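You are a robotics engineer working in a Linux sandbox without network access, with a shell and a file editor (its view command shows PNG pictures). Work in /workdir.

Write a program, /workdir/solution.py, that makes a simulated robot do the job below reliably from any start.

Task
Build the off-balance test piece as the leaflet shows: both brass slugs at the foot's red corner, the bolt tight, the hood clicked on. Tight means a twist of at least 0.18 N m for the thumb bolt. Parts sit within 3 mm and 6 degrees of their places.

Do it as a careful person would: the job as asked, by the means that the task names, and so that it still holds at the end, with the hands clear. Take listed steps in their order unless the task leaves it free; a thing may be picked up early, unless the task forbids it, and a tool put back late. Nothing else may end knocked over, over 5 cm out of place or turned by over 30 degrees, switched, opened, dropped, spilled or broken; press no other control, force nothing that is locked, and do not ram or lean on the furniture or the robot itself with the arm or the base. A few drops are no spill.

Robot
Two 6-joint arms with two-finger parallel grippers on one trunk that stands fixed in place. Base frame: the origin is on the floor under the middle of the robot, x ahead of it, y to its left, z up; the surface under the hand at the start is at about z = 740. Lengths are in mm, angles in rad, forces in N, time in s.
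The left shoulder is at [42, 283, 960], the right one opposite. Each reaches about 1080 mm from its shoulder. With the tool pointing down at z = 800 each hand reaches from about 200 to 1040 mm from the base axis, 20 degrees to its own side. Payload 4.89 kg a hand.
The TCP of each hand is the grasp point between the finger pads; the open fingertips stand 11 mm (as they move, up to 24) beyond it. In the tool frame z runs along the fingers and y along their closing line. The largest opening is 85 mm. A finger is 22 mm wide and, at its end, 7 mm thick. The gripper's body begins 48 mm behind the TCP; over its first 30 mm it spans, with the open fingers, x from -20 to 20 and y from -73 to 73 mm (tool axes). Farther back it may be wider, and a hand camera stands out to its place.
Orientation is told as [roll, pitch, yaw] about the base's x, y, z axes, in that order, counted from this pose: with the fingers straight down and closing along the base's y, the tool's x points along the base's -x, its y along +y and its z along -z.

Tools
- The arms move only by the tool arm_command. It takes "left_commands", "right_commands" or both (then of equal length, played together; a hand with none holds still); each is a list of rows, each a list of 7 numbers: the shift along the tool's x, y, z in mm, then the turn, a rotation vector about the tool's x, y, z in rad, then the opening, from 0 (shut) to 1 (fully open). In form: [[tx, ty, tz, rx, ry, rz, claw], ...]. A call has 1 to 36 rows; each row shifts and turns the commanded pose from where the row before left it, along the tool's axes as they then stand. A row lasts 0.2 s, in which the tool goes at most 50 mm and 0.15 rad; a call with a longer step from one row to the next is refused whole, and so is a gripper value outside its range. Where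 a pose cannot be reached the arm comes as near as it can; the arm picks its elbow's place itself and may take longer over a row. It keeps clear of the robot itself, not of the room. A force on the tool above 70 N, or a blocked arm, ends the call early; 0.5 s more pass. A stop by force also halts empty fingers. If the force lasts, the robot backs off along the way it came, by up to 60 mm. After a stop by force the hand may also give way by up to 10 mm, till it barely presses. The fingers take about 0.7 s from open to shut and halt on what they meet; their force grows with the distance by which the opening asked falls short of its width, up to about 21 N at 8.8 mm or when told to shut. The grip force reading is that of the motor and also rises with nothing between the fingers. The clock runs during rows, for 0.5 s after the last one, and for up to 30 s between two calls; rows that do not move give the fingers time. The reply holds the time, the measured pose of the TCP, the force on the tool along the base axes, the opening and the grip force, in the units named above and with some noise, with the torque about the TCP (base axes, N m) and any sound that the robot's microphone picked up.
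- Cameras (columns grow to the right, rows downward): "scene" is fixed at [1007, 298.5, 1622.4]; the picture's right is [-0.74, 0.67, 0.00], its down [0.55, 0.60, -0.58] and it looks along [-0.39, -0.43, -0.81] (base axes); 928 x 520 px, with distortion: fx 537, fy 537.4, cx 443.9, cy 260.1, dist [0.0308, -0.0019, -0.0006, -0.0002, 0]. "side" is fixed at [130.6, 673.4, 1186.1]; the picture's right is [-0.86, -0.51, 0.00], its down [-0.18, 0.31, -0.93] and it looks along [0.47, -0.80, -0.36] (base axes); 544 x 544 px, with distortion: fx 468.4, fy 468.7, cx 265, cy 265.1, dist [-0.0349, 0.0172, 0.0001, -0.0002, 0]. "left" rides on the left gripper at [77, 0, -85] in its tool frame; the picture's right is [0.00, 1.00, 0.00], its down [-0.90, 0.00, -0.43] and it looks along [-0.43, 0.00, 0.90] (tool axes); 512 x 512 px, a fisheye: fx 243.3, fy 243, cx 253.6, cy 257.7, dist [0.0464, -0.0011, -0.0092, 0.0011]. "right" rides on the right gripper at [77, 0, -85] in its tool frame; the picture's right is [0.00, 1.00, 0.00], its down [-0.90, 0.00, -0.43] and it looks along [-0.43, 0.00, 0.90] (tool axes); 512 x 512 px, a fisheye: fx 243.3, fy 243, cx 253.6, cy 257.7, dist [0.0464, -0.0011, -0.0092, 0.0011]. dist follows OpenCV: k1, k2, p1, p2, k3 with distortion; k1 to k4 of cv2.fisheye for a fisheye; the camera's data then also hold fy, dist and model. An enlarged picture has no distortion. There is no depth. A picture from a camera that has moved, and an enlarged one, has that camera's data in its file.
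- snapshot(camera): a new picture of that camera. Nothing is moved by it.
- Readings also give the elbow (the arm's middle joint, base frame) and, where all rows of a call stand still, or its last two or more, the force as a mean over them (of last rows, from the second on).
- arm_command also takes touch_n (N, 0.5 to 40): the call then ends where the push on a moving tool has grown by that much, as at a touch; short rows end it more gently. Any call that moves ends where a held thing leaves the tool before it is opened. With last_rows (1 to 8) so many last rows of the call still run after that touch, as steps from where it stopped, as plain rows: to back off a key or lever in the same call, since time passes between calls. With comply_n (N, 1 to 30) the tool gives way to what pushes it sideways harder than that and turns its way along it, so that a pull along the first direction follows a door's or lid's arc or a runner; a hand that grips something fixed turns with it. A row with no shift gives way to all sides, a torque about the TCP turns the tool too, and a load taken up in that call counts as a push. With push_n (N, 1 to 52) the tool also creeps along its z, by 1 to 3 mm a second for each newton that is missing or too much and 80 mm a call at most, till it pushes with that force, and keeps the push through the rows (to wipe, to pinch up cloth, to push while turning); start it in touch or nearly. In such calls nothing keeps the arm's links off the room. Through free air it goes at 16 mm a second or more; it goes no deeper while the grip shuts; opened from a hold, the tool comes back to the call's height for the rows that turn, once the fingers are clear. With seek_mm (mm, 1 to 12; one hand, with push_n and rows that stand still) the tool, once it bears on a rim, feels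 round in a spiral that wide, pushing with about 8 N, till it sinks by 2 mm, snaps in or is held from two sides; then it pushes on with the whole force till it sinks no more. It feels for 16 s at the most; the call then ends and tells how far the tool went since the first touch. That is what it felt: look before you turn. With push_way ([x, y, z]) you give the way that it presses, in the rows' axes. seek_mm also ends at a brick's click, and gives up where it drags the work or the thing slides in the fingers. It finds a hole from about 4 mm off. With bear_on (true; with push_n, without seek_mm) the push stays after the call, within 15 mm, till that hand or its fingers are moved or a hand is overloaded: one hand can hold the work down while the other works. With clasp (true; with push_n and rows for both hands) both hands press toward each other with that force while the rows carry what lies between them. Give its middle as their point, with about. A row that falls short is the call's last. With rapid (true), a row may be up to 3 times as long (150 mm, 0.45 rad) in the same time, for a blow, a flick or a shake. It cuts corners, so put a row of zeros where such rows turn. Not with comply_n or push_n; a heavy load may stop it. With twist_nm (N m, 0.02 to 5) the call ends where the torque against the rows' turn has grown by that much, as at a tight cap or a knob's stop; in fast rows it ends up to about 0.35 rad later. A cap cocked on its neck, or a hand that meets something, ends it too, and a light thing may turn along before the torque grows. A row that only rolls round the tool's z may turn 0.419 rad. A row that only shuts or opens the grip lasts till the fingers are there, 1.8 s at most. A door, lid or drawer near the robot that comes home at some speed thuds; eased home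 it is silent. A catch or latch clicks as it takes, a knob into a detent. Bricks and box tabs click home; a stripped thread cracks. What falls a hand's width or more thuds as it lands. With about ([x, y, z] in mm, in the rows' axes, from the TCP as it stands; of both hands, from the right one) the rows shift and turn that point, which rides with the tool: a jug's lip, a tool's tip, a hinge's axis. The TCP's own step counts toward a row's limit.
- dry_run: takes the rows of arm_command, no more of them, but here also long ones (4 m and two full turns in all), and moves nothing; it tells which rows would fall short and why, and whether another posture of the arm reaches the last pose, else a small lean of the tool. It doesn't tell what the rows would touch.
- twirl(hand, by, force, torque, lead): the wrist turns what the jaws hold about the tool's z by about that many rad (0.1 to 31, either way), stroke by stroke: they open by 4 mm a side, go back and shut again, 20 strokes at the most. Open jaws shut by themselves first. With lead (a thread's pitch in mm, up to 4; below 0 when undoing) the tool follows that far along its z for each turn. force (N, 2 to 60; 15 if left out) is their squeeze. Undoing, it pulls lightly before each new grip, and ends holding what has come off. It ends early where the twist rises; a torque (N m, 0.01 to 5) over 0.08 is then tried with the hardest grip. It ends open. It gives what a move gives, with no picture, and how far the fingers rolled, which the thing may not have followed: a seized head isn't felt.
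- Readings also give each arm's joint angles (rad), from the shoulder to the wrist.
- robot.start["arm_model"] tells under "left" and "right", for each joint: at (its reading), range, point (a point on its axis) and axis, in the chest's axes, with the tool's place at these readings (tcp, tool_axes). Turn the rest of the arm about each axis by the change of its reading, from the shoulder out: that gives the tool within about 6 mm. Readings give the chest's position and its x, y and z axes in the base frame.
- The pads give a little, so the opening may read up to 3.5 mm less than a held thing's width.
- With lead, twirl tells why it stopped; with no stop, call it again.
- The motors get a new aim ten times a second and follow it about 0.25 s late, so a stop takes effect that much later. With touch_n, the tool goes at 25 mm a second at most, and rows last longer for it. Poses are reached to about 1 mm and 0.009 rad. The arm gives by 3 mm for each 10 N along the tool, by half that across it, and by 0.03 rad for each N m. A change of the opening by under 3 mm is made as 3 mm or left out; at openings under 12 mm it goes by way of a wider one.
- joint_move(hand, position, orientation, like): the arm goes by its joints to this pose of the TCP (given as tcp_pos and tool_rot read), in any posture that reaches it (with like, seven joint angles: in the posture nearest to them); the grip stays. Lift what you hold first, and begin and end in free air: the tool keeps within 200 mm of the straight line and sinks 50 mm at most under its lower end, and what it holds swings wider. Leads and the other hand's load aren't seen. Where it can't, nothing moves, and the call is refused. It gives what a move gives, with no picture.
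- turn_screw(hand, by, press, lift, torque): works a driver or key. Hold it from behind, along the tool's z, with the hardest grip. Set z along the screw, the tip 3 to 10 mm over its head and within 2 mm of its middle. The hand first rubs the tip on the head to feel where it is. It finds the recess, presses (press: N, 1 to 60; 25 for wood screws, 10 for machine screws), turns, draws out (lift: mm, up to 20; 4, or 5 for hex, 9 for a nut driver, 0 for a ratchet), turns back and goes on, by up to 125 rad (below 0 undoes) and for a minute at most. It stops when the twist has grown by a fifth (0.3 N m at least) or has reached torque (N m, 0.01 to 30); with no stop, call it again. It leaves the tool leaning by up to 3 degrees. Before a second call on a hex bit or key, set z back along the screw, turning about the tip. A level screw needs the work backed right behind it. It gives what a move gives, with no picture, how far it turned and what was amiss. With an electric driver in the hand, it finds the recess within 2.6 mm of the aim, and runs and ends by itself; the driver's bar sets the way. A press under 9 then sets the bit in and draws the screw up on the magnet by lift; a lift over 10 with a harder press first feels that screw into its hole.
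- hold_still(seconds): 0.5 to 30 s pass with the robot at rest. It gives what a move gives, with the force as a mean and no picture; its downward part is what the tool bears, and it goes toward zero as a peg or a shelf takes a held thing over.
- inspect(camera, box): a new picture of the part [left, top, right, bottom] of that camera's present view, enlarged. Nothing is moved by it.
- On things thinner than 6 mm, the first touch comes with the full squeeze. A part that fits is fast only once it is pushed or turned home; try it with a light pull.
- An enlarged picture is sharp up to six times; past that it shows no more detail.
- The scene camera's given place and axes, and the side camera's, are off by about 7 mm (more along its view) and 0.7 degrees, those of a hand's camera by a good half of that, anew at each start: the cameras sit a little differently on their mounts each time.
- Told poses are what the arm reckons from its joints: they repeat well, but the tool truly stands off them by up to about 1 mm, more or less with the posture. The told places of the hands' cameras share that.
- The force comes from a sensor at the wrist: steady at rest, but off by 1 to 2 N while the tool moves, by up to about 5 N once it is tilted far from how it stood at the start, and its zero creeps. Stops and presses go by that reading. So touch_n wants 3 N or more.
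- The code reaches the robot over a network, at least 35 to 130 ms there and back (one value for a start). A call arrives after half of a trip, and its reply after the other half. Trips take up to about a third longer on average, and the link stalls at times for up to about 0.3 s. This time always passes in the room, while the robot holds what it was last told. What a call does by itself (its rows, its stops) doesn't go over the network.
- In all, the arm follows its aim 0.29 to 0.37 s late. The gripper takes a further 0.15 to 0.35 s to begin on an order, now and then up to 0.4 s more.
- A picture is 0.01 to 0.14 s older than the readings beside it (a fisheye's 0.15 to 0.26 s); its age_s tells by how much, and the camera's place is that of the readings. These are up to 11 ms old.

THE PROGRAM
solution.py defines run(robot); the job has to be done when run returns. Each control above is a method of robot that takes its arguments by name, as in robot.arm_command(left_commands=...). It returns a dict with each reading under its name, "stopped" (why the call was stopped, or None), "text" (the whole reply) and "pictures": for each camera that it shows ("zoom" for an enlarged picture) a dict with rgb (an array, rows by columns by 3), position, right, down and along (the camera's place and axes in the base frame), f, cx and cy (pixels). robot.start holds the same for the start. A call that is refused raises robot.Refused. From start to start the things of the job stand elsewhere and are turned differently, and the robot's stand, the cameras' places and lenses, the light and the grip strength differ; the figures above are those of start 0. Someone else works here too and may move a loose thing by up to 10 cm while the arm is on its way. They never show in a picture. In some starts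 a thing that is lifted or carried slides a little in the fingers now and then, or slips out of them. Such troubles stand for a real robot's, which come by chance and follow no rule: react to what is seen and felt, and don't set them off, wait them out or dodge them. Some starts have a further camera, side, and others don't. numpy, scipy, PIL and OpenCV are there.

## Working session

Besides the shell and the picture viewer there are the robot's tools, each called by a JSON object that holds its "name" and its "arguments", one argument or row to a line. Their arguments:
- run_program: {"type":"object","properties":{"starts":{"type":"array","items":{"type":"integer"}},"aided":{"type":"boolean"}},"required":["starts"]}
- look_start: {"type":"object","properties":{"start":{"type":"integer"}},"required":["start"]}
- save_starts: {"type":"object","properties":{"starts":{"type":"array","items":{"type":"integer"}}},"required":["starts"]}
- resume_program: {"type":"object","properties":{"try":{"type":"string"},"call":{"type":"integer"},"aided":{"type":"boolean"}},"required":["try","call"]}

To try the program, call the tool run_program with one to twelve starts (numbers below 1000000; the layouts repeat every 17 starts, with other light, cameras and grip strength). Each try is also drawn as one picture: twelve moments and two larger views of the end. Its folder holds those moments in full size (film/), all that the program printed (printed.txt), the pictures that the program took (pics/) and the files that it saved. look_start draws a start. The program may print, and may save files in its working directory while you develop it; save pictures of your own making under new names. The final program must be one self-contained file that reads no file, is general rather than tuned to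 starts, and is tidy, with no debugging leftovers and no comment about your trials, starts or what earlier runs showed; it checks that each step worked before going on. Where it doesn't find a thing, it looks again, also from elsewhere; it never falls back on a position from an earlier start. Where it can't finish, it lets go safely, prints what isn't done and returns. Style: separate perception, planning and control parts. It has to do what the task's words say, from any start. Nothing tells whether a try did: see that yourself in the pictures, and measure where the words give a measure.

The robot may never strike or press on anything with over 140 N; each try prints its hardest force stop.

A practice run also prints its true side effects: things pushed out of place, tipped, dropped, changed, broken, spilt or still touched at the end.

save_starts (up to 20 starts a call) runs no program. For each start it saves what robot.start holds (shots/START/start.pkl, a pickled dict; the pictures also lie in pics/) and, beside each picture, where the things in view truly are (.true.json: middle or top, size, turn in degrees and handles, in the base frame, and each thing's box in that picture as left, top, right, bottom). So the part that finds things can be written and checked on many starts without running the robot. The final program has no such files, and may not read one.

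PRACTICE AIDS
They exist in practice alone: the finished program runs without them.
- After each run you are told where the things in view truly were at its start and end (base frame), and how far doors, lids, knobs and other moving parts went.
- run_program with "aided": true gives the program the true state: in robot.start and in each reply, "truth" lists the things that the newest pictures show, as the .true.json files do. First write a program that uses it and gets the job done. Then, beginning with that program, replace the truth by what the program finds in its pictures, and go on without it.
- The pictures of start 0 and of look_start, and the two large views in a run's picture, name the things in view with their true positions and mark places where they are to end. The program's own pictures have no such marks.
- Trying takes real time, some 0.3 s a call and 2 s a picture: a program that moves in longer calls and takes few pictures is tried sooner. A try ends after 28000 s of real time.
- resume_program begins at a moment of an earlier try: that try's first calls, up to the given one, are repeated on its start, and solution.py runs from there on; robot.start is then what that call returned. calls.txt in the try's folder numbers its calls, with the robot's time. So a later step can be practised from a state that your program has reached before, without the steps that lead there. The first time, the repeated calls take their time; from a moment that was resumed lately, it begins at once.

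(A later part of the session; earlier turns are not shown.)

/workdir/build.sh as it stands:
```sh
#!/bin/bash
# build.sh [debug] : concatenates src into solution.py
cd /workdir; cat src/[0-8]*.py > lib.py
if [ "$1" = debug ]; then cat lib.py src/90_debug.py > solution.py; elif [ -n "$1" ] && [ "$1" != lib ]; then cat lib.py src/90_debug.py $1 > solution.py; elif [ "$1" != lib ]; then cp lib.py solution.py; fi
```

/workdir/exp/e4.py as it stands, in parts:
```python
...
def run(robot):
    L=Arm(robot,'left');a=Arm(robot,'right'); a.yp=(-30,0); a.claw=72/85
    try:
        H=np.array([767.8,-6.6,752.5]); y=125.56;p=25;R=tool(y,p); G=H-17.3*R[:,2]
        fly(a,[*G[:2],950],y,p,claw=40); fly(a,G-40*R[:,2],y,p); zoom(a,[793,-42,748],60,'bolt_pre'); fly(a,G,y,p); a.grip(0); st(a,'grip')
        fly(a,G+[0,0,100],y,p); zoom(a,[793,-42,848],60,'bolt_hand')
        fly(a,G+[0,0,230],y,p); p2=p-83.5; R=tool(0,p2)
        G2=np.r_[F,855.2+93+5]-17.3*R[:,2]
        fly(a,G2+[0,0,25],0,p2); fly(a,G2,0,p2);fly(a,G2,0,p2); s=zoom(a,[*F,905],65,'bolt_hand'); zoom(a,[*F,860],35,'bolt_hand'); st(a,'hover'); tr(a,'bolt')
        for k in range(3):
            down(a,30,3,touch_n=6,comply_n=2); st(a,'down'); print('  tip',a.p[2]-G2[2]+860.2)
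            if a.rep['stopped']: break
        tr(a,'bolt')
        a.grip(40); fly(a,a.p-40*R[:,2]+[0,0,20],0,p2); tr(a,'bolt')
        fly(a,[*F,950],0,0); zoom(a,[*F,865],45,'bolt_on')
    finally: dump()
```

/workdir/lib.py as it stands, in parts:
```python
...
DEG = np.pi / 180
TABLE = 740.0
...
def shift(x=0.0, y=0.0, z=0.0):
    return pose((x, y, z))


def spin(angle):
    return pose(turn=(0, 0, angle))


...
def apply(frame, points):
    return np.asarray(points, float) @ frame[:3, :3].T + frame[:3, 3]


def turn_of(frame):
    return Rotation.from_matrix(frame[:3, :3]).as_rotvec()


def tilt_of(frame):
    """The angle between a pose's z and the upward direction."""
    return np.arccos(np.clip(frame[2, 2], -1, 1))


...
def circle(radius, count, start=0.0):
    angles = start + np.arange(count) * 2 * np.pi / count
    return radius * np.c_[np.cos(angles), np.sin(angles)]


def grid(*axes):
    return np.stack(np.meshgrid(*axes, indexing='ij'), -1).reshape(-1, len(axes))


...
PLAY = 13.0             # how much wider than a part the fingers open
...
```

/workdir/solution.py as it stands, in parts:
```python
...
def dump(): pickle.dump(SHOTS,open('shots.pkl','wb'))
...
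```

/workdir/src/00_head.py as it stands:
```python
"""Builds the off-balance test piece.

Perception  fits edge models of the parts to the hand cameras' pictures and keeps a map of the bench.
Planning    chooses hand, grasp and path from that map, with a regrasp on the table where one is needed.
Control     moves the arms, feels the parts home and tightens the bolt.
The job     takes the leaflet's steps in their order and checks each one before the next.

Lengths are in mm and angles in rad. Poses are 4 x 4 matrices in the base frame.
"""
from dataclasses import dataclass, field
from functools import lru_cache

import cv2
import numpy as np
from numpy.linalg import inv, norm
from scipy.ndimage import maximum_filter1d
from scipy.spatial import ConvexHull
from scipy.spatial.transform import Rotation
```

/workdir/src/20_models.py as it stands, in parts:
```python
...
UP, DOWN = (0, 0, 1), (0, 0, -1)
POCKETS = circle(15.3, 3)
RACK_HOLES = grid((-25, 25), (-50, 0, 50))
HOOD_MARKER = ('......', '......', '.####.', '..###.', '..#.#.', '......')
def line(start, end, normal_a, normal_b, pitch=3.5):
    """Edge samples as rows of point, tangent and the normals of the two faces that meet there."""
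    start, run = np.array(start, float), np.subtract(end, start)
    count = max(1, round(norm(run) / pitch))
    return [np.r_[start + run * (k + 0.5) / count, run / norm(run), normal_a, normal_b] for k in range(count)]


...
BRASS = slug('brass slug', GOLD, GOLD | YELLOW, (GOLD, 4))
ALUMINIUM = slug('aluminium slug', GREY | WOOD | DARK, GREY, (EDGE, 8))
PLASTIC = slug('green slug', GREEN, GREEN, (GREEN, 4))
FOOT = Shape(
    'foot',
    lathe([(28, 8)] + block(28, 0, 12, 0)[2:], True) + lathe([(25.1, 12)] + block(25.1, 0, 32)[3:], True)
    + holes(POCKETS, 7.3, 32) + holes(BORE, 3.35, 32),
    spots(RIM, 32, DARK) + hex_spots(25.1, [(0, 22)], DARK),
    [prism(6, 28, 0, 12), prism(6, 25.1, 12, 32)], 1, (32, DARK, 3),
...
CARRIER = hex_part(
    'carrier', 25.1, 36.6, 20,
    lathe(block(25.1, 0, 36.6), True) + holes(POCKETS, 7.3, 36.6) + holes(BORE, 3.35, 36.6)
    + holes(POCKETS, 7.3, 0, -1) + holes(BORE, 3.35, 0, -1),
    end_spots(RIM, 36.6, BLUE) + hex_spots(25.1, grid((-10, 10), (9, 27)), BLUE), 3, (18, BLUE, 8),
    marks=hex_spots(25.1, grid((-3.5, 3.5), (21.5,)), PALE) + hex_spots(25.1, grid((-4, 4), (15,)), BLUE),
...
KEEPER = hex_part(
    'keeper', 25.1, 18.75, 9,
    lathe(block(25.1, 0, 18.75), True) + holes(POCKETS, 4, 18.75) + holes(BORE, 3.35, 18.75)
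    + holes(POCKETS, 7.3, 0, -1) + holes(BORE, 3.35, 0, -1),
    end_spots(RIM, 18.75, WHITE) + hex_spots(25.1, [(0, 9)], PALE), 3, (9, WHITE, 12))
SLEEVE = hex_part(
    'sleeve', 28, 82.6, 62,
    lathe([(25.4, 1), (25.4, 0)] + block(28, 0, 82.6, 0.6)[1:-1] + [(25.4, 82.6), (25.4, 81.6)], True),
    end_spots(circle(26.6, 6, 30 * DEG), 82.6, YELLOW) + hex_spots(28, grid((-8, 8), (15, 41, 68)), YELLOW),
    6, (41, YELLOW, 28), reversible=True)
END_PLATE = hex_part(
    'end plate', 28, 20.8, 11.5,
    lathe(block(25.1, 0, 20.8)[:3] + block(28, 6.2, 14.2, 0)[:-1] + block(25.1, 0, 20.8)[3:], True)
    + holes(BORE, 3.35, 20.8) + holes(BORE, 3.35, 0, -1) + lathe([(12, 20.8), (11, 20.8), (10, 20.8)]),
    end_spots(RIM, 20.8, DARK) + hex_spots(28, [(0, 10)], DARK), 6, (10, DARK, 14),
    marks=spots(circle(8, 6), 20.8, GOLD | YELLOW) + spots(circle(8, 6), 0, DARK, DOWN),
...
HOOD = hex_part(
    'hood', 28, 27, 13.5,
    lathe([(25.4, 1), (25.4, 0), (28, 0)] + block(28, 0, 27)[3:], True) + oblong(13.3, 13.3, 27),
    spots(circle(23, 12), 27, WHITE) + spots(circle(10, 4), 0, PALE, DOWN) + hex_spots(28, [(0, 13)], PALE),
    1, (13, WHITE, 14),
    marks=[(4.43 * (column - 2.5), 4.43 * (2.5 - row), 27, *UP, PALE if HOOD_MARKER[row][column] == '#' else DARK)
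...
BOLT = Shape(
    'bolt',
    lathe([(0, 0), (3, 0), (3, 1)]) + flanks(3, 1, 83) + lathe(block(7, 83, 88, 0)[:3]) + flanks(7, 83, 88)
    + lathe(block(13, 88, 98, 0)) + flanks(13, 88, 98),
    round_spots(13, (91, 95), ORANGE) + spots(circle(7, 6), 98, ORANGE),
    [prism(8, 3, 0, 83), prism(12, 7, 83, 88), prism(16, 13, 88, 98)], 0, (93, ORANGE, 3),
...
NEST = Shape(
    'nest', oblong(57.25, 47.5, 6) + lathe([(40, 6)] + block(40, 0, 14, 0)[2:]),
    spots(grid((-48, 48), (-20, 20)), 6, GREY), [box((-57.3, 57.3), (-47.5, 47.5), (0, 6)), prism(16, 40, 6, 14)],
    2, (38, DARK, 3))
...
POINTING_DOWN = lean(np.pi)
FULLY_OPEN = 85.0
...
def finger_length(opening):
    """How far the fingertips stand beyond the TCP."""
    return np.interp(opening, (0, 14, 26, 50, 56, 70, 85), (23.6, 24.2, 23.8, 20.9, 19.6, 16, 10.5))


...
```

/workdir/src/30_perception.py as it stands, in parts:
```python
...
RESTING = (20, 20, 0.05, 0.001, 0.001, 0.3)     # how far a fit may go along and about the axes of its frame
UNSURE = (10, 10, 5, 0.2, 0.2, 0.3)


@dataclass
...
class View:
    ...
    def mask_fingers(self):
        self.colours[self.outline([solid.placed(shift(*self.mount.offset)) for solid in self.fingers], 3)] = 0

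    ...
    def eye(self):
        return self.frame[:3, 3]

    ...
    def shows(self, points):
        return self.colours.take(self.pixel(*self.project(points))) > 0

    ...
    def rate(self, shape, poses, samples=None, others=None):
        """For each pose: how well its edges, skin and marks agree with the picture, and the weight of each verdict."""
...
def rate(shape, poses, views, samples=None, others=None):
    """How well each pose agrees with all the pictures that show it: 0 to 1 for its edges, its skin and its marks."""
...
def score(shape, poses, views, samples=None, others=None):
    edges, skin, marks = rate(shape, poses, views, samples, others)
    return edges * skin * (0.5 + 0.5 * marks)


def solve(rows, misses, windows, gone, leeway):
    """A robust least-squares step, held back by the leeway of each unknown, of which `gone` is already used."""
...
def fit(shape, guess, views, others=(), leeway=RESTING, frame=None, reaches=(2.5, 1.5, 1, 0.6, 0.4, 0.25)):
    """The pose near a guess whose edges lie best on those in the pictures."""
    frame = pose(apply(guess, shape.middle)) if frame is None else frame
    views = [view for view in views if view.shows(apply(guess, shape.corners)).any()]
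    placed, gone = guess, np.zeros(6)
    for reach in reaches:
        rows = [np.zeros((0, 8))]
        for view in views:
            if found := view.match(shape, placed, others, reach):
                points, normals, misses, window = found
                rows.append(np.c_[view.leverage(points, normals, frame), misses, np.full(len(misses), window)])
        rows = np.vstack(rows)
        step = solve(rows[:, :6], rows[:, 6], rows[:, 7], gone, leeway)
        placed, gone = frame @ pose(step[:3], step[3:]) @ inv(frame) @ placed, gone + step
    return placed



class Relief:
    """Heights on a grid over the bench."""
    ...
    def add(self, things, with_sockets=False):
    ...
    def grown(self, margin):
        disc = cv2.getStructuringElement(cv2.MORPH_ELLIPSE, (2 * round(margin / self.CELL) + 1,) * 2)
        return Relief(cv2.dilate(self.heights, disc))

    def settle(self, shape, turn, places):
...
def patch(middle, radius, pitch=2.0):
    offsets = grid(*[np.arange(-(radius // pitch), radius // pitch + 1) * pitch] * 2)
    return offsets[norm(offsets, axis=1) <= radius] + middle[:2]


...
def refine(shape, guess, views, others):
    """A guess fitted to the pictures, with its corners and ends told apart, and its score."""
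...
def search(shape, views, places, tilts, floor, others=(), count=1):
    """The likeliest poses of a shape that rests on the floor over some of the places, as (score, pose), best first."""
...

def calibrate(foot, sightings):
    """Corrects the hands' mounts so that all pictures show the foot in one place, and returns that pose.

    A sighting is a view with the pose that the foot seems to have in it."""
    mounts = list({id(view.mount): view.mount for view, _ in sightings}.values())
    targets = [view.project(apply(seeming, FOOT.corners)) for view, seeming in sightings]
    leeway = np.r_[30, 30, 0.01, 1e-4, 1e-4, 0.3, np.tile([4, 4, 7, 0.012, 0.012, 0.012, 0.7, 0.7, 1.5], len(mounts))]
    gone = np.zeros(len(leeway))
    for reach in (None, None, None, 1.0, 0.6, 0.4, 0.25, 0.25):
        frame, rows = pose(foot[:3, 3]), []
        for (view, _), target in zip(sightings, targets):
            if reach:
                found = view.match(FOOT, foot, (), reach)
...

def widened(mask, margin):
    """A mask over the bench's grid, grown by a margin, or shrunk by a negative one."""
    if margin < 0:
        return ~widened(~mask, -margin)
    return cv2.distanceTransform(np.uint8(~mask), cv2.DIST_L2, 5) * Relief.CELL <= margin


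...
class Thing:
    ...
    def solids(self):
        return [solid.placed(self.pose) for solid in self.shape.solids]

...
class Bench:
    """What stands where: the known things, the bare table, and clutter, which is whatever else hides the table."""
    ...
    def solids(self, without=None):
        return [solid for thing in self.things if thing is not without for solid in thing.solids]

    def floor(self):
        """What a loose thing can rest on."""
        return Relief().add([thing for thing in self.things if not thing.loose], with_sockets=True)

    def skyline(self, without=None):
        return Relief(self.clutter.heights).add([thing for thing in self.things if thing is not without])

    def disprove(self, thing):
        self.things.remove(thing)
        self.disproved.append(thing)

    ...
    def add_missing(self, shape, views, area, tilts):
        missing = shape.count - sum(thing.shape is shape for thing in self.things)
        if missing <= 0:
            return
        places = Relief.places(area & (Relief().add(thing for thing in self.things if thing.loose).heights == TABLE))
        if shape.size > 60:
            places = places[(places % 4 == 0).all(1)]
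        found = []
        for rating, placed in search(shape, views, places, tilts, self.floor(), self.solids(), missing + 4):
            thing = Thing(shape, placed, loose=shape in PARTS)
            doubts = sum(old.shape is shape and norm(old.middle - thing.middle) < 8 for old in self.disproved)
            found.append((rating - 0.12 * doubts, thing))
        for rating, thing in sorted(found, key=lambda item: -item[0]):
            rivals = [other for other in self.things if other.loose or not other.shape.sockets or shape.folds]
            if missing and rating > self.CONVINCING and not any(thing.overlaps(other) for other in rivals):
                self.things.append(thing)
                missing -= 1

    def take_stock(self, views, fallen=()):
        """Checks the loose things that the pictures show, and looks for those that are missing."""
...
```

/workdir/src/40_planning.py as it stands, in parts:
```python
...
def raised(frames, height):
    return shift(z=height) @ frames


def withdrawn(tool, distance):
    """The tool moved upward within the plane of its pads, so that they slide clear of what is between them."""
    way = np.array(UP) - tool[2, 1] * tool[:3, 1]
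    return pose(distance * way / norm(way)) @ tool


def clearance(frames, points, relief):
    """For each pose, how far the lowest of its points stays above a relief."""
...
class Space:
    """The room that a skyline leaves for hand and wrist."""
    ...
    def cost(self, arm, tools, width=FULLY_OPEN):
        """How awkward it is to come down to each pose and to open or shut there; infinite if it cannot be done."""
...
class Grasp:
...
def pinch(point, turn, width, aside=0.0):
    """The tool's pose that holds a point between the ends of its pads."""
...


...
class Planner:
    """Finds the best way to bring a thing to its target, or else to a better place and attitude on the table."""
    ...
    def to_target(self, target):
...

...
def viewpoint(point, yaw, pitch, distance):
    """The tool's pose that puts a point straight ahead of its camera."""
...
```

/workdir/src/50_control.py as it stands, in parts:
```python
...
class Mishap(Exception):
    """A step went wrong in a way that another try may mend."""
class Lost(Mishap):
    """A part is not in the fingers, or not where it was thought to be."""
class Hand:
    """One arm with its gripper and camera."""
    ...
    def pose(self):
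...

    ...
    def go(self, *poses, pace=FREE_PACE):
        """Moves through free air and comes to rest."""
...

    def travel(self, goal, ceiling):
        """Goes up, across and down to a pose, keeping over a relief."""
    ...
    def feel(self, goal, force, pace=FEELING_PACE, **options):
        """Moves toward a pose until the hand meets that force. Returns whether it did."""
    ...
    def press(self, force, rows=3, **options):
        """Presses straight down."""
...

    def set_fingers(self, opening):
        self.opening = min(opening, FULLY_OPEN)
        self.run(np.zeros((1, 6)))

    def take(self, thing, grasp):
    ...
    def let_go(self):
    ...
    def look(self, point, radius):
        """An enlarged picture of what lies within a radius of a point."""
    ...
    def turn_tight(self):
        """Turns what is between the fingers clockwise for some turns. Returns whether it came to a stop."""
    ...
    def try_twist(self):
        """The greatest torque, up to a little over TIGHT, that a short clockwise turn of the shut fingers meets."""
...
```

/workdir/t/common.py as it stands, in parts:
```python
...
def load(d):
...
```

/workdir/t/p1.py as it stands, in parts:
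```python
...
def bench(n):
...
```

```bash
cd /workdir; python - <<'E'
p='src/30_perception.py'; s=open(p).read()
s=s.replace('''        disc = cv2.getStructuringElement(cv2.MORPH_ELLIPSE, (2 * round(margin / self.CELL) + 1,) * 2)
        return Relief(cv2.dilate(self.heights, disc))
''','''        rounds = 1 + int(margin / 16)
        disc = cv2.getStructuringElement(cv2.MORPH_ELLIPSE, (2 * round(margin / self.CELL / rounds) + 1,) * 2)
        return Relief(cv2.dilate(self.heights, disc, iterations=rounds))
''')
s=s.replace("    return placed\n\n\n\nclass Relief","    return placed\n\n\nclass Relief")
s=s.replace('''def calibrate(foot, sightings):
    """Corrects the hands' mounts so that all pictures show the foot in one place, and returns that pose.

    A sighting is a view with the pose that the foot seems to have in it."""
''','''def spot_foot(view, places):
    """The score and the pose of the foot in its nest over one of the places, going by a single picture."""
    places = places[view.shows(np.c_[places, np.full(len(places), FOOT_LEVEL + FOOT.height)])]
    return (search(FOOT, [view], places, (0,), Relief(FOOT_LEVEL), count=2) + [(0.0, None)])[0]


def sightings_of(foot, views):
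    """The views that show the foot near a pose, each with the pose that it seems to have there."""
    sightings = []
    for view in views:
        if view.shows(apply(foot, FOOT.corners)).all():
            rating, seeming = spot_foot(view, patch(foot[:3, 3], 26, 1.5))
            if rating > 0.35:
                turns = [seeming @ spin(k * 60 * DEG) for k in range(6)]
                sightings.append((view, max(turns, key=lambda turned: turned[:3, 0] @ foot[:3, 0])))
    return sightings


def calibrate(foot, sightings):
    """Corrects the hands' mounts so that all sightings show the foot in one place, and returns that pose."""
''')
s=s.replace('''def widened(mask, margin):''','''def measure_grasp(shape, tool, grasp, view):
    """The pose of a held part. It may have slid along the pads or turned about their closing line."""
    frame = tool @ shift(z=finger_length(grasp.width) - 6)
    guess = tool @ inv(grasp.tool)
    slides = grid(np.arange(-8, 8.1), np.arange(-8, 16.1), np.arange(-24, 24.1, 2) * DEG)
    changes = np.tile(np.eye(4), (len(slides), 1, 1))
    changes[:, [0, 2], 3] = slides[:, :2]
    changes[:, :3, :3] = Rotation.from_rotvec(slides[:, 2:] * (0, 1, 0)).as_matrix()
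    poses = frame @ changes @ inv(frame) @ guess
    edges = np.concatenate([view.rate(shape, some, 150)[0][0] for some in np.array_split(poses, 8)])
    likeliest = poses[np.argmax(edges - 0.05 * norm(slides / (3, 5, 0.15), axis=1))]
    return fit(shape, likeliest, [view], (), (0.6, 0.3, 1, 0.01, 0.03, 0.01), frame, CLOSE)


def widened(mask, margin):''')
s=s.replace('''UNSURE = (10, 10, 5, 0.2, 0.2, 0.3)
''','''UNSURE = (10, 10, 5, 0.2, 0.2, 0.3)
CLOSE = (1.5, 1, 0.6, 0.4, 0.25, 0.25)          # how far from a good guess edges are looked for, round by round
''')
s=s.replace('''    def disprove(self, thing):''','''    def ceiling(self, without=None):
        """What the hands travel over. It allows for loose things that have been moved since they were seen."""
        loose = Relief().add(thing for thing in self.things if thing.loose and thing is not without)
        return Relief(np.maximum(self.skyline(without).grown(24).heights, loose.grown(100).heights) + 15)

    def missing(self, shape):
        return shape.count - sum(thing.shape is shape for thing in self.things)

    def disprove(self, thing):''')
s=s.replace("        missing = shape.count - sum(thing.shape is shape for thing in self.things)\n        if missing <= 0:","        missing = self.missing(shape)\n        if missing <= 0:")
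open(p,'w').write(s)
p='src/20_models.py'; s=open(p).read()
s=s.replace("POCKETS = circle(15.3, 3)\n","FOOT_LEVEL = TABLE + 6\nPOCKETS = circle(15.3, 3)\n")
open(p,'w').write(s)
E
cat > src/60_job.py <<'E'


# ======================================================================================================================
# The job
# ======================================================================================================================

RED_POCKET, SECOND_POCKET, THIRD_POCKET = POCKETS
STEPS = (       # what goes in, and where its frame then is in the foot's frame
    ('first aluminium slug in the foot', ALUMINIUM, (*SECOND_POCKET, 14)),
    ('second aluminium slug in the foot', ALUMINIUM, (*THIRD_POCKET, 14)),
    ('brass slug in the foot', BRASS, (*RED_POCKET, 14)),
    ('carrier', CARRIER, (0, 0, 32)),
    ('first green slug in the carrier', PLASTIC, (*SECOND_POCKET, 50.6)),
    ('second green slug in the carrier', PLASTIC, (*THIRD_POCKET, 50.6)),
    ('brass slug in the carrier', BRASS, (*RED_POCKET, 50.6)),
    ('keeper', KEEPER, (0, 0, 68.6)),
    ('sleeve', SLEEVE, (0, 0, 12)),
    ('end plate', END_PLATE, (0, 0, 88.4)),
    ('bolt in its hole', BOLT, (0, 0, 31)),
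    ('bolt tight', None, (0, 0, 26.2)),
    ('hood clicked on', HOOD, (0, 0, 102.5)))
STATIONS = ((470, 390), (630, 520), (790, 390), (630, 260), (790, 130), (630, 0), (470, 130))
CALIBRATING_VIEWS = ((0, 12, 300), (75, 0, 205), (0, -22, 240), (-75, 0, 205))      # yaw, pitch, distance
STAND_OFF = 45.0        # how far over its grasp the hand looks at a part


class GaveUp(Exception):
    """The job cannot be finished."""


class Job:
    def __init__(self, robot):
        self.hands = [Hand(robot, side) for side in ('left', 'right')]
        self.bench = Bench()
        self.stack = []         # the foot and what has been built on it
        self.fallen = set()     # the kinds of part that may lie in odd ways
        self.last_seen = None   # where a part was lost
        self.done = 0

    # Getting about

    def park(self, hand):
        berth = shift(450, 550 * hand.arm.outward, 1050) @ POINTING_DOWN
        if norm((hand.pose - berth)[:3, 3]) > 20:
            hand.travel(berth, self.bench.ceiling(hand.load))

    def bring(self, hand, goal):
        """Brings a hand to a pose, with the other one out of its way."""
        self.park(self.hands[hand is self.hands[0]])
        hand.travel(goal, self.bench.ceiling(hand.load))

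    def look_from(self, hand, point, radius, viewpoints):
        """Pictures of a point from those of the viewpoints that the hand can take up."""
        tools = np.array([viewpoint(point, *where) for where in viewpoints])
        costs, views = Space(self.bench.skyline()).cost(hand.arm, tools), []
        for tool in tools[np.isfinite(costs)]:
            self.bring(hand, tool)
            views.append(hand.look(point, radius))
        return views

    def hand_for(self, point):
        """The hand on that point's side, or the one that is already there."""
        return min(self.hands, key=lambda hand: abs(0.3 * hand.pose[1, 3] + 200 * hand.arm.outward - point[1]))

    # Finding things

    def survey(self, aside=0):
        """Pictures of the whole table from above."""
        views = []
        for hand in self.hands:
            hand.set_fingers(FULLY_OPEN)
            for x, y in STATIONS:
                y = (y + aside) * hand.arm.outward
                self.bring(hand, shift(x - aside, y, 1050) @ POINTING_DOWN)
                views.append(hand.look((x - aside + 24, y, TABLE), 235))
        return views

    def look_round(self, point, first_yaw=-120):
        """Pictures of the table round a point, from three sides."""
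        hand = self.hand_for(point)
        hand.set_fingers(FULLY_OPEN)
        return self.look_from(hand, (*point[:2], TABLE), 190, [(first_yaw + k * 120, 0, 350) for k in range(3)])

    def find_foot(self):
        """Finds the foot, calibrates both cameras on it and then takes stock of the bench."""
        places = grid(np.arange(300, 1000, 3.0), np.arange(-600, 600, 3.0))
        for aside in (0, 60):
            views = self.survey(aside)
            rating, foot = max((spot_foot(view, places) for view in views), key=lambda found: found[0])
            if rating < 0.45:
                continue
            middle = apply(foot, (0, 0, 24))
            close = [view for hand in self.hands[::-1] for view in self.look_from(hand, middle, 52, CALIBRATING_VIEWS)]
            sightings = sightings_of(foot, views + close)
            if all(sum(view.mount is hand.mount for view, _ in sightings) >= 3 for hand in self.hands):
                break
        else:
            raise GaveUp('the foot is not to be seen')
        foot = calibrate(foot, sightings)
        for view in views + close:
            view.mask_fingers()
        foot = max((foot @ spin(k * 60 * DEG) for k in range(6)), key=lambda turned: score(FOOT, turned[None], close)[0])
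        nests = [placed for _, placed in search(NEST, views, patch(foot[:3, 3], 1), (0,), Relief())]
        self.stack = [Thing(FOOT, foot, loose=False)]
        self.bench.things = [Thing(NEST, (nests + [raised(foot, -6)])[0], loose=False)] + self.stack
        self.bench.take_stock(views)

    def hunt(self, shape):
        """Looks farther and farther afield until no part of this kind is missing."""
        foot = self.stack[0].middle
        ways = [self.survey, lambda: self.look_round(foot, -100), lambda: self.survey(60)]
        if self.last_seen is not None:
            ways.insert(0, lambda: self.look_round(self.last_seen))
        for way in ways:
            if not self.bench.missing(shape):
                break
            self.bench.take_stock(way(), self.fallen)
            self.fallen.add(shape)
        if not self.bench.loose(shape):
            raise GaveUp(f'the {shape.name} is not to be found')

    def sits_at(self, thing, target, views):
        """Whether the pictures show a part at its target."""
        others = self.bench.solids(thing)
        placed = fit(thing.shape, target, views, others, (2, 2, 1, 0.02, 0.02, 0.05), reaches=CLOSE)
        top = (0, 0, thing.shape.height)
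        return (score(thing.shape, placed[None], views, others=others)[0] > 0.2
                and norm(apply(placed, top) - apply(target, top)) < 2.5)

    def confirm(self, hand, thing, target):
        """Looks whether a part that the hand has just left sits at its target, if need be from other sides too."""
        middle = apply(target, thing.shape.middle)
        return (self.sits_at(thing, target, [hand.look(middle, thing.shape.size + 15)])
                or self.sits_at(thing, target, self.look_from(hand, middle, thing.shape.size + 25,
                                                              [(yaw, -10, 270) for yaw in (-110, 0, 110)])))

    # Moving parts

    def plan(self, things, target):
        """The first of the things that can be brought to the target, or else to a better place, and how."""
        planners = [Planner(self.bench, thing, {hand.arm: hand.pose for hand in self.hands}) for thing in things]
        for way in (lambda planner: planner.to_target(target), Planner.to_table):
            for planner in planners:
                if transfer := way(planner):
                    return planner.thing, transfer
        self.last_seen = things[0].middle
        self.bench.things.remove(things[0])
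        raise Mishap(f'there is no way to take hold of the {things[0].shape.name}')

    def look_closely(self, hand, thing):
        """Measures a loose thing from just above it."""
        shape, others = thing.shape, self.bench.solids(thing)
        views = [hand.look(thing.middle, shape.size + 25)]
        rating, placed = refine(shape, thing.pose, views, others)
        if rating < 0.45:
            places = patch(apply(thing.pose, (0, 0, shape.clue[0])), 20, 1)
            found = search(shape, views, places, shape.tilts + shape.odd_tilts, self.bench.floor(), others)
            rating, placed = max([(rating, placed)] + [(r - 0.04, p) for r, p in found], key=lambda item: item[0])
        if rating < 0.3:
            self.last_seen = thing.middle
            self.bench.disprove(thing)
            raise Mishap(f'the {shape.name} is not where it was')
        thing.pose = placed

    def reach_for(self, shape, target):
        """Brings a hand over a part of this kind, and plans the transfer on what it sees from there."""
        thing, transfer = self.plan(self.bench.loose(shape), target)
        for _ in range(4):
            hand = next(hand for hand in self.hands if hand.arm is transfer.arm)
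            hand.opening = min(transfer.grasp.width + PLAY, FULLY_OPEN)
            self.bring(hand, withdrawn(transfer.start @ transfer.grasp.tool, STAND_OFF))
            self.look_closely(hand, thing)
            width, (thing, transfer) = transfer.grasp.width, self.plan([thing], target)
            change = inv(hand.pose) @ withdrawn(transfer.start @ transfer.grasp.tool, STAND_OFF)
            if (transfer.arm is hand.arm and transfer.grasp.width == width
                    and norm(change[:3, 3]) < 12 and norm(turn_of(change)) < 0.3):
                return hand, thing, transfer
        raise Mishap(f'the {shape.name} looks different each time')

    def pick(self, hand, thing, transfer):
        tool = transfer.start @ transfer.grasp.tool
        hand.go(withdrawn(tool, STAND_OFF - 5))
        hand.feel(withdrawn(tool, 6), 5, pace=5) or hand.feel(tool, 5)
        if norm((hand.pose - tool)[:3, 3]) > 2.5:
            raise Lost(f'the fingers met something over the {thing.shape.name}')
        hand.take(thing, Grasp(inv(transfer.start) @ hand.pose, transfer.grasp.width))

    def hover(self, hand, goal, on_stack):
        """Holds the load over its goal and measures how it is held. Returns the goal as it is seen from there."""
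        thing, shape = hand.load, hand.load.shape
        gap = clearance(goal[None], np.float32(shape.corners), self.bench.skyline(thing).grown(20))[0]
        self.bring(hand, raised(goal, 15 - gap) @ hand.grasp.tool)
        ends = np.array([apply(hand.load_pose, (0, 0, z)) for z in (0, shape.height)])
        view = hand.look(ends.mean(0) - (0, 0, 15), shape.size + 30)
        hand.grasp.tool = inv(measure_grasp(shape, hand.pose, hand.grasp, view)) @ hand.pose
        if not on_stack:
            return goal
        base = next(part for part in self.stack[::-1] if part.shape.folds)
        others = [solid.placed(hand.load_pose) for solid in shape.solids]
        others += [solid for part in self.stack if part is not base for solid in part.solids]
        seen = fit(base.shape, base.pose, [view], others, (2, 2, 0.05, 0.001, 0.001, 0.03), reaches=CLOSE)
        return seen @ inv(base.pose) @ goal

    def lower(self, hand, goal, on_stack):
        """Feels the load down to its goal. Returns whether it got there."""
        def short():
            return (hand.load_pose - goal)[2, 3]

        hand.go(raised(goal, short()) @ hand.grasp.tool)
        beyond = raised(goal, -3) @ hand.grasp.tool
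        hand.feel(beyond, 6)
        if not on_stack:
            return short() < 6
        for options in ({'comply_n': 2}, {'seek_mm': 3}):
            if short() > 2:
                hand.press(8, **options)
                hand.feel(raised(hand.pose, -3 - short()), 6, comply_n=3)
        if hand.load.shape is HOOD and short() < 3.5:
            return hand.click_down()
        return short() < 2

    def put(self, hand, goal, on_stack):
        """Puts the load down at its goal and draws back. Returns whether it could."""
        for _ in range(3):
            if self.lower(hand, self.hover(hand, goal, on_stack), on_stack):
                hand.let_go()
                hand.go(withdrawn(hand.pose, STAND_OFF))
                return True
        return False

    def attempt(self, shape, target):
        """Moves a part of this kind once. Returns the part if it then sits at the target."""
        self.hunt(shape)
        hand, thing, transfer = self.reach_for(shape, target)
        try:
            self.pick(hand, thing, transfer)
            if not self.put(hand, transfer.goal, transfer.final):
                raise Mishap(f'the {shape.name} does not go into its place')
            if not transfer.final:
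                thing.pose = transfer.goal
                return None
        except Mishap as mishap:
            print(mishap)
            if self.unload(hand, transfer.start):
                return None
        self.last_seen = hand.pose[:3, 3]
        if transfer.final and norm((self.last_seen - target[:3, 3])[:2]) < 60 and self.confirm(hand, thing, transfer.goal):
            thing.pose, thing.loose = transfer.goal, False
            return thing
        self.fallen.add(shape)
        self.bench.things.remove(thing)
        return None

    def unload(self, hand, place):
        """Empties a hand and lifts it clear. Returns whether it had a load and put that in the place."""
        with suppress(Mishap):
            if hand.load and self.put(hand, place, False):
                return True
        with suppress(Mishap):
            if hand.load:
                hand.feel(raised(hand.pose, -150), 5, pace=5)
            hand.load = None
            hand.set_fingers(max(hand.width, hand.grasp.width if hand.grasp else 0) + PLAY)
            hand.go(withdrawn(hand.pose, STAND_OFF))
        return False

    def build_in(self, shape, target):
        for _ in range(10):
            try:
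                if thing := self.attempt(shape, target):
                    return self.stack.append(thing)
            except Mishap as mishap:
                print(mishap)
        raise GaveUp(f'the {shape.name} could not be put in')

    def tighten(self, target):
        """Screws the bolt down by its head and tries how tight it is."""
        bolt, hand = self.stack[-1], self.hand_for(target[:3, 3])
        width = BOLT.holds[0][1]
        tool = pinch(apply(target, (0, 0, 94)), pose(), width)
        hand.opening = width + PLAY
        self.bring(hand, raised(tool, STAND_OFF))
        for _ in range(6):
            hand.opening = width + PLAY
            hand.feel(tool, 5, pace=5)
            if hand.turn_tight():
                hand.feel(tool, 5)
                hand.set_fingers(0)
                torque = hand.try_twist()
                hand.set_fingers(width + PLAY)
                hand.go(raised(tool, STAND_OFF))
                if torque > 0.22 and self.confirm(hand, bolt, target):
                    bolt.pose = target
                    return
        raise GaveUp('the bolt does not come tight')

    def build(self):
        self.find_foot()
        for _, shape, place in STEPS:
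            target = self.stack[0].pose @ shift(*place)
            if shape:
                self.build_in(shape, target)
            else:
                self.tighten(target)
            self.done += 1

    def stand_clear(self):
        for hand in self.hands:
            with suppress(Mishap):
                if hand.load:
                    self.unload(hand, hand.load.pose)
                self.park(hand)


def run(robot):
    job = Job(robot)
    try:
        job.build()
    except (GaveUp, Mishap, robot.Refused) as reason:
        print(f'Stopped: {reason}.')
    job.stand_clear()
    left = [name for name, _, _ in STEPS[job.done:]]
    print(f'Not done: {", ".join(left)}.' if left else 'The test piece is built.')
E
sed -i 's/^from dataclasses import/from contextlib import suppress\nfrom dataclasses import/' src/00_head.py
python - <<'E'
p='/workdir/src/50_control.py'; s=open(p).read()
s=s.replace('''    def set_fingers(self, opening):''','''    def click_down(self):
        """Pushes down harder and harder. Returns whether something was heard to snap in."""
        self.feel(raised(self.pose, -12), 26, pace=1.5)
        return 'snap' in str(self.reply.get('heard'))

    def set_fingers(self, opening):''')
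open(p,'w').write(s)
E
cat > src/90_debug.py <<'E'


# ---- debug hooks (never part of the final program)
import pickle, time, traceback
np.set_printoptions(precision=1, suppress=True, linewidth=200)
LOG, SHOTS, STATE = open('log.txt', 'w'), [], {'t': 0, 'tag': '', 'truth': []}
_print = print
def note(*a):
    _print('%6.1f' % STATE['t'], *a, file=LOG, flush=True)
def print(*a):
    _print('%.0f' % STATE['t'], *a); note('!!', *a)
def delta(a, b):
    return np.r_[(b - a)[:3, 3], turn_of(b @ inv(a)) / DEG]
def hook(owner, name, after=None, before=None):
    inner = owner[name] if isinstance(owner, dict) else getattr(owner, name)
    def outer(*a, **k):
        c = before(*a, **k) if before else None
        r = inner(*a, **k)
        if after: after(r, c, *a, **k)
        return r
    owner.__setitem__(name, outer) if isinstance(owner, dict) else setattr(owner, name, outer)
class Spy:
    def __init__(s, r): s.r, s.start, s.Refused = r, r.start, r.Refused
    def __getattr__(s, n):
        def f(**k):
            r = getattr(s.r, n)(**k); STATE['t'] = r.get('t', STATE['t']); STATE['reply'] = r
            if r.get('truth'): STATE['truth'] = r['truth']
            if n != 'inspect':
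                h = k.get('hand') or ('left' if 'left_commands' in k else 'right')
                o = {a: b for a, b in k.items() if not a.endswith('commands') and a != 'push_way'}
                extra = [l for l in r['text'].split('\n') if not l.startswith(('t:', 'left_', 'right_', 'chest', 'stopped', 'left joints', 'right joints'))]
                note('   ', h[0], len(k.get(h + '_commands', ())), o or '', np.array(r[h + '_tcp_pos']), 'F', r[h + '_ft_force'], 'Tz', r[h + '_ft_torque'][2], 'w', r[h + '_grip_width'], (r['stopped'] or '')[:110], extra or '')
            return r
        return f
def _look(v, c, hand, point, radius):
    p = dict(STATE['reply']['pictures']['zoom']); p['rgb'] = cv2.imencode('.png', p['rgb'])[1]
    p.update(t=STATE['t'], tag=STATE['tag'], hand=hand.side, w=hand.width, depth=v.focal / v.scale, seat=hand.mount.seat, offset=hand.mount.offset, tool=hand.pose,
             truth=STATE['reply'].get('truth'), things=[(t.shape.name, t.pose, t.loose) for t in STATE['job'].bench.things], load=hand.load and (hand.load.shape.name, hand.grasp.tool, hand.grasp.width))
    SHOTS.append(p); note('  shot', len(SHOTS) - 1, STATE['tag'])
hook(Hand, 'look', _look)
def tagger(name):
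    hook(Job, name, before=lambda *a, **k: STATE.update(tag=name))
for n in ('survey', 'look_round', 'look_closely', 'hover', 'confirm'): tagger(n)
hook(Job, '__init__', lambda r, c, job, robot: STATE.update(job=job))
def _stock(r, c, b, *a, **k):
    note('STOCK', [(t.shape.name[:5], t.middle.round().astype(int).tolist(), round(tilt_of(t.pose) / DEG)) for t in b.things])
hook(Bench, 'take_stock', _stock)
hook(Job, 'find_foot', lambda r, c, j: note('FOOT', delta(pose(), j.stack[0].pose), *[np.r_[delta(pose(), h.mount.seat), h.mount.offset] for h in j.hands]))
hook(Job, 'build_in', before=lambda j, s, t: note('==== STEP', s.name))
def _plan(r, c, *a):
    t, m = r; A, B = m.start @ m.grasp.tool, m.goal @ m.grasp.tool
    note('PLAN', t.shape.name, t.middle, m.arm.side, 'final' if m.final else 'table %s' % m.goal[:3, 3], 'w', m.grasp.width, 'tilts %.0f %.0f' % (180 - tilt_of(A) / DEG, 180 - tilt_of(B) / DEG), 'q7', m.arm.solve(np.array([A, B]))[1] / DEG)
hook(Job, 'plan', _plan)
hook(globals(), 'refine', lambda r, c, sh, g, v, o: STATE['tag'] == 'look_closely' and note('REFINE', sh.name, '%.2f' % r[0], delta(g, r[1]), 'tilt %.1f' % (tilt_of(r[1]) / DEG)))
hook(globals(), 'measure_grasp', lambda r, c, sh, tool, g, v, *a: note('INHAND', sh.name, delta(inv(g.tool), inv(tool) @ r), 'edges %.2f' % v.rate(sh, r[None], None, ())[0][0, 0]))
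hook(Job, 'hover', lambda r, c, j, h, g, s: note('GOAL', delta(g, r)))
hook(Job, 'lower', lambda r, c, j, h, g, s: note('LOWER', r, delta(g, h.load_pose)))
def _sits(r, c, j, t, g, V):
    o = j.bench.solids(t); p = fit(t.shape, g, V, o, (2, 2, 1, 0.02, 0.02, 0.05), reaches=CLOSE)
    note('SITS', r, t.shape.name, '%.2f' % score(t.shape, p[None], V, others=o)[0], (rate(t.shape, p[None], V, others=o)[:, 0] * 100).round(), delta(g, p))
hook(Job, 'sits_at', _sits)
hook(Hand, 'try_twist', lambda r, c, h: note('TWIST', r))
_run = run
def run(robot):
    try: _run(Spy(robot))
    except Exception: _print(traceback.format_exc()); note(traceback.format_exc())
    finally: pickle.dump(SHOTS, open('shots.pkl', 'wb'))
E
./build.sh debug; python -m pyflakes solution.py 2>/dev/null | head; python -c "import lib"; OMP_NUM_THREADS=1 python t/p1.py | grep -n "\*\|NONE" | grep -o "^[0-9]*:[0-9]* [0-9.]*\| [a-z]*:[lr]\*[^:]*\|[a-z]*:NONE" | tr '\n' ' '
```

```text
1:18 2.8  bol:r*w26 6/6(-56/12)>r38/45(13/-19) hoo 3:20 2.5  gre:l*w14 45/45(102/41)>l0/0(14/18) bra 6:23 2.8  bol:r*w26 16/7(-55/-2)>r38/45(-1/21) hoo 8:25 2.7  bol:r*w26 7/6(36/-1)>r38/45(-0/18) hoo 10:27 2.7  bol:r*w26 6/6(93/3)>r38/45(2/3) hoo 11:28 2.8  bol:r*w26 9/8(3/16)>r38/45(19/-48) hoo 12:29 3.5  gre:l*w14 1/0(-65/1)>l*w14 45/45(1/-71)>l0/0(-14/17) bra  bol:r*w6 7/6(-13/5)>r38/45(6/-23) hoo 16:33 3.1  alu:l*w14 15/15(1/2)>l0/0(2/-1) alu 17:34 3.1  bol:r*w26 6/6(-71/4)>r38/45(5/-52) hoo 
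```

{"name": "run_program", "arguments": {
  "starts": [0,20,29],
  "aided": true
}}

```text
start 0: the program ran to its end; ended at 952 s after 412 calls; force stops 0; side effects: none; picture: runs/010_start0/film.png
truly, at the start (base frame, mm): brass slug middle [552.0, 38.0, 756.0], turned -107.0 degrees; aluminium slug middle [512.0, 223.0, 756.0], turned -124.0 degrees; aluminium slug middle [731.0, 128.0, 756.0], turned -49.0 degrees; brass slug middle [713.0, 267.0, 756.0], turned 38.0 degrees; green plastic slug middle [535.0, 163.0, 756.0], turned -22.0 degrees; green plastic slug middle [672.0, 122.0, 756.0], turned -159.0 degrees; slug carrier middle [674.0, -174.0, 759.0], turned 22.0 degrees; slug keeper middle [807.0, 119.0, 750.0], turned -108.0 degrees; six-sided sleeve middle [824.0, -278.0, 781.0], turned 35.0 degrees; end plate middle [478.0, -205.0, 751.0], turned 163.0 degrees; thumb bolt middle [793.0, -42.0, 748.0], turned -54.0 degrees; marker hood middle [592.0, -71.0, 753.0], turned 166.0 degrees; test piece foot middle [645.0, 50.0, 762.0], turned -90.0 degrees; tennis ball middle [668.0, 444.0, 777.0], turned 110.0 degrees; small red dish middle [668.0, 444.0, 750.0], turned -70.0 degrees
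truly, at the end (base frame, mm): brass slug middle [645.0, 35.0, 776.0], turned 177.0 degrees; aluminium slug middle [658.0, 58.0, 776.0], turned -61.0 degrees; aluminium slug middle [632.0, 58.0, 776.0], turned -50.0 degrees; brass slug middle [645.0, 35.0, 813.0], turned -73.0 degrees; green plastic slug middle [658.0, 58.0, 813.0], turned -35.0 degrees; green plastic slug middle [632.0, 58.0, 813.0], turned 143.0 degrees; slug carrier middle [645.0, 50.0, 796.0], turned 30.0 degrees; slug keeper middle [645.0, 50.0, 824.0], turned -90.0 degrees; six-sided sleeve middle [645.0, 51.0, 799.0], turned 90.0 degrees; end plate middle [645.0, 51.0, 845.0], turned 150.0 degrees; thumb bolt middle [615.0, -143.0, 748.0], turned 3.0 degrees; marker hood middle [581.0, -74.0, 753.0], turned 156.0 degrees; tennis ball middle [668.0, 444.0, 777.0], turned 110.0 degrees; small red dish middle [668.0, 444.0, 750.0], turned -70.0 degrees
306 the brass slug is not in the fingers
515 the bolt is not in the fingers
774 the bolt does not go into its place
810 the bolt looks different each time
826 the bolt looks different each time
842 the bolt looks different each time
858 the bolt looks different each time
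874 the bolt looks different each time
893 the bolt is not in the fingers
944 the bolt is not in the fingers
947 Stopped: the bolt could not be put in.
952 Not done: bolt in its hole, bolt tight, hood clicked on.

start 20: the program ran to its end; ended at 857 s after 394 calls; force stops 0; side effects: none; picture: runs/010_start20/film.png
truly, at the start (base frame, mm): brass slug middle [468.0, 57.0, 756.0], turned -60.0 degrees; aluminium slug middle [530.0, 200.0, 761.0], turned -90.0 degrees; aluminium slug middle [652.0, 153.0, 756.0], turned 68.0 degrees; brass slug middle [580.0, 200.0, 761.0], turned -90.0 degrees; green plastic slug middle [497.0, 129.0, 756.0], turned -148.0 degrees; green plastic slug middle [578.0, 24.0, 747.0], turned 0.0 degrees; slug carrier middle [651.0, 8.0, 759.0], turned 49.0 degrees; slug keeper middle [743.0, 159.0, 750.0], turned -63.0 degrees; six-sided sleeve middle [762.0, -73.0, 781.0], turned -96.0 degrees; end plate middle [748.0, 34.0, 751.0], turned 177.0 degrees; thumb bolt middle [592.0, -151.0, 748.0], turned 10.0 degrees; marker hood middle [493.0, -270.0, 753.0], turned -122.0 degrees; tennis ball middle [657.0, 335.0, 777.0], turned 62.0 degrees; small red dish middle [657.0, 335.0, 750.0], turned -118.0 degrees; test piece foot middle [545.0, -50.0, 762.0], turned -90.0 degrees; test piece leaflet middle [938.0, 42.0, 873.0], turned -94.0 degrees
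truly, at the end (base frame, mm): brass slug middle [546.0, -65.0, 813.0], turned 157.0 degrees; aluminium slug middle [559.0, -42.0, 776.0], turned -47.0 degrees; aluminium slug middle [532.0, -42.0, 776.0], turned 82.0 degrees; brass slug middle [545.0, -65.0, 776.0], turned -166.0 degrees; green plastic slug middle [559.0, -42.0, 813.0], turned -147.0 degrees; green plastic slug middle [533.0, -42.0, 813.0], turned -47.0 degrees; slug carrier middle [546.0, -50.0, 796.0], turned 30.0 degrees; slug keeper middle [546.0, -50.0, 824.0], turned -90.0 degrees; six-sided sleeve middle [546.0, -50.0, 799.0], turned -90.0 degrees; end plate middle [546.0, -50.0, 845.0], turned 150.0 degrees; thumb bolt middle [588.0, -60.0, 849.0], turned 7.0 degrees; marker hood middle [493.0, -270.0, 753.0], turned -122.0 degrees; tennis ball middle [657.0, 335.0, 777.0], turned 62.0 degrees; small red dish middle [657.0, 335.0, 750.0], turned -118.0 degrees
314 the brass slug is not in the fingers
676 the bolt is not where it was
842 Stopped: the bolt is not to be found.
857 Not done: bolt in its hole, bolt tight, hood clicked on.

start 29: the program ran to its end; ended at 737 s after 379 calls; force stops 0; side effects: none; picture: runs/010_start29/film.png
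truly, at the start (base frame, mm): brass slug middle [647.0, -52.0, 756.0], turned -93.0 degrees; aluminium slug middle [503.0, 207.0, 756.0], turned -11.0 degrees; aluminium slug middle [716.0, 8.0, 756.0], turned -161.0 degrees; brass slug middle [712.0, 179.0, 756.0], turned -9.0 degrees; green plastic slug middle [451.0, 197.0, 756.0], turned 79.0 degrees; green plastic slug middle [562.0, 25.0, 747.0], turned -89.0 degrees; slug carrier middle [748.0, -155.0, 759.0], turned -139.0 degrees; slug keeper middle [779.0, 119.0, 750.0], turned -55.0 degrees; six-sided sleeve middle [517.0, -159.0, 781.0], turned -45.0 degrees; end plate middle [577.0, -410.0, 751.0], turned 23.0 degrees; thumb bolt middle [702.0, -247.0, 751.0], turned -11.0 degrees; marker hood middle [402.0, -191.0, 753.0], turned -92.0 degrees; test piece foot middle [545.0, -50.0, 762.0], turned -90.0 degrees; tennis ball middle [421.0, 326.0, 777.0], turned 94.0 degrees; small red dish middle [421.0, 326.0, 750.0], turned -86.0 degrees
truly, at the end (base frame, mm): brass slug middle [545.0, -66.0, 813.0], turned -3.0 degrees; aluminium slug middle [559.0, -42.0, 776.0], turned 32.0 degrees; aluminium slug middle [532.0, -42.0, 776.0], turned -132.0 degrees; brass slug middle [545.0, -65.0, 776.0], turned -99.0 degrees; green plastic slug middle [559.0, -43.0, 813.0], turned 47.0 degrees; green plastic slug middle [532.0, -42.0, 813.0], turned 42.0 degrees; slug carrier middle [545.0, -50.0, 796.0], turned -91.0 degrees; slug keeper middle [545.0, -50.0, 824.0], turned -91.0 degrees; six-sided sleeve middle [545.0, -50.0, 799.0], turned -32.0 degrees; end plate middle [545.0, -50.0, 845.0], turned 27.0 degrees; thumb bolt middle [532.0, -151.0, 748.0], turned -50.0 degrees; marker hood middle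 [402.0, -191.0, 753.0], turned -92.0 degrees; tennis ball middle [421.0, 326.0, 777.0], turned 94.0 degrees; small red dish middle [421.0, 326.0, 750.0], turned -86.0 degrees
732 Stopped: the bolt does not come tight.
737 Not done: bolt tight, hood clicked on.
```

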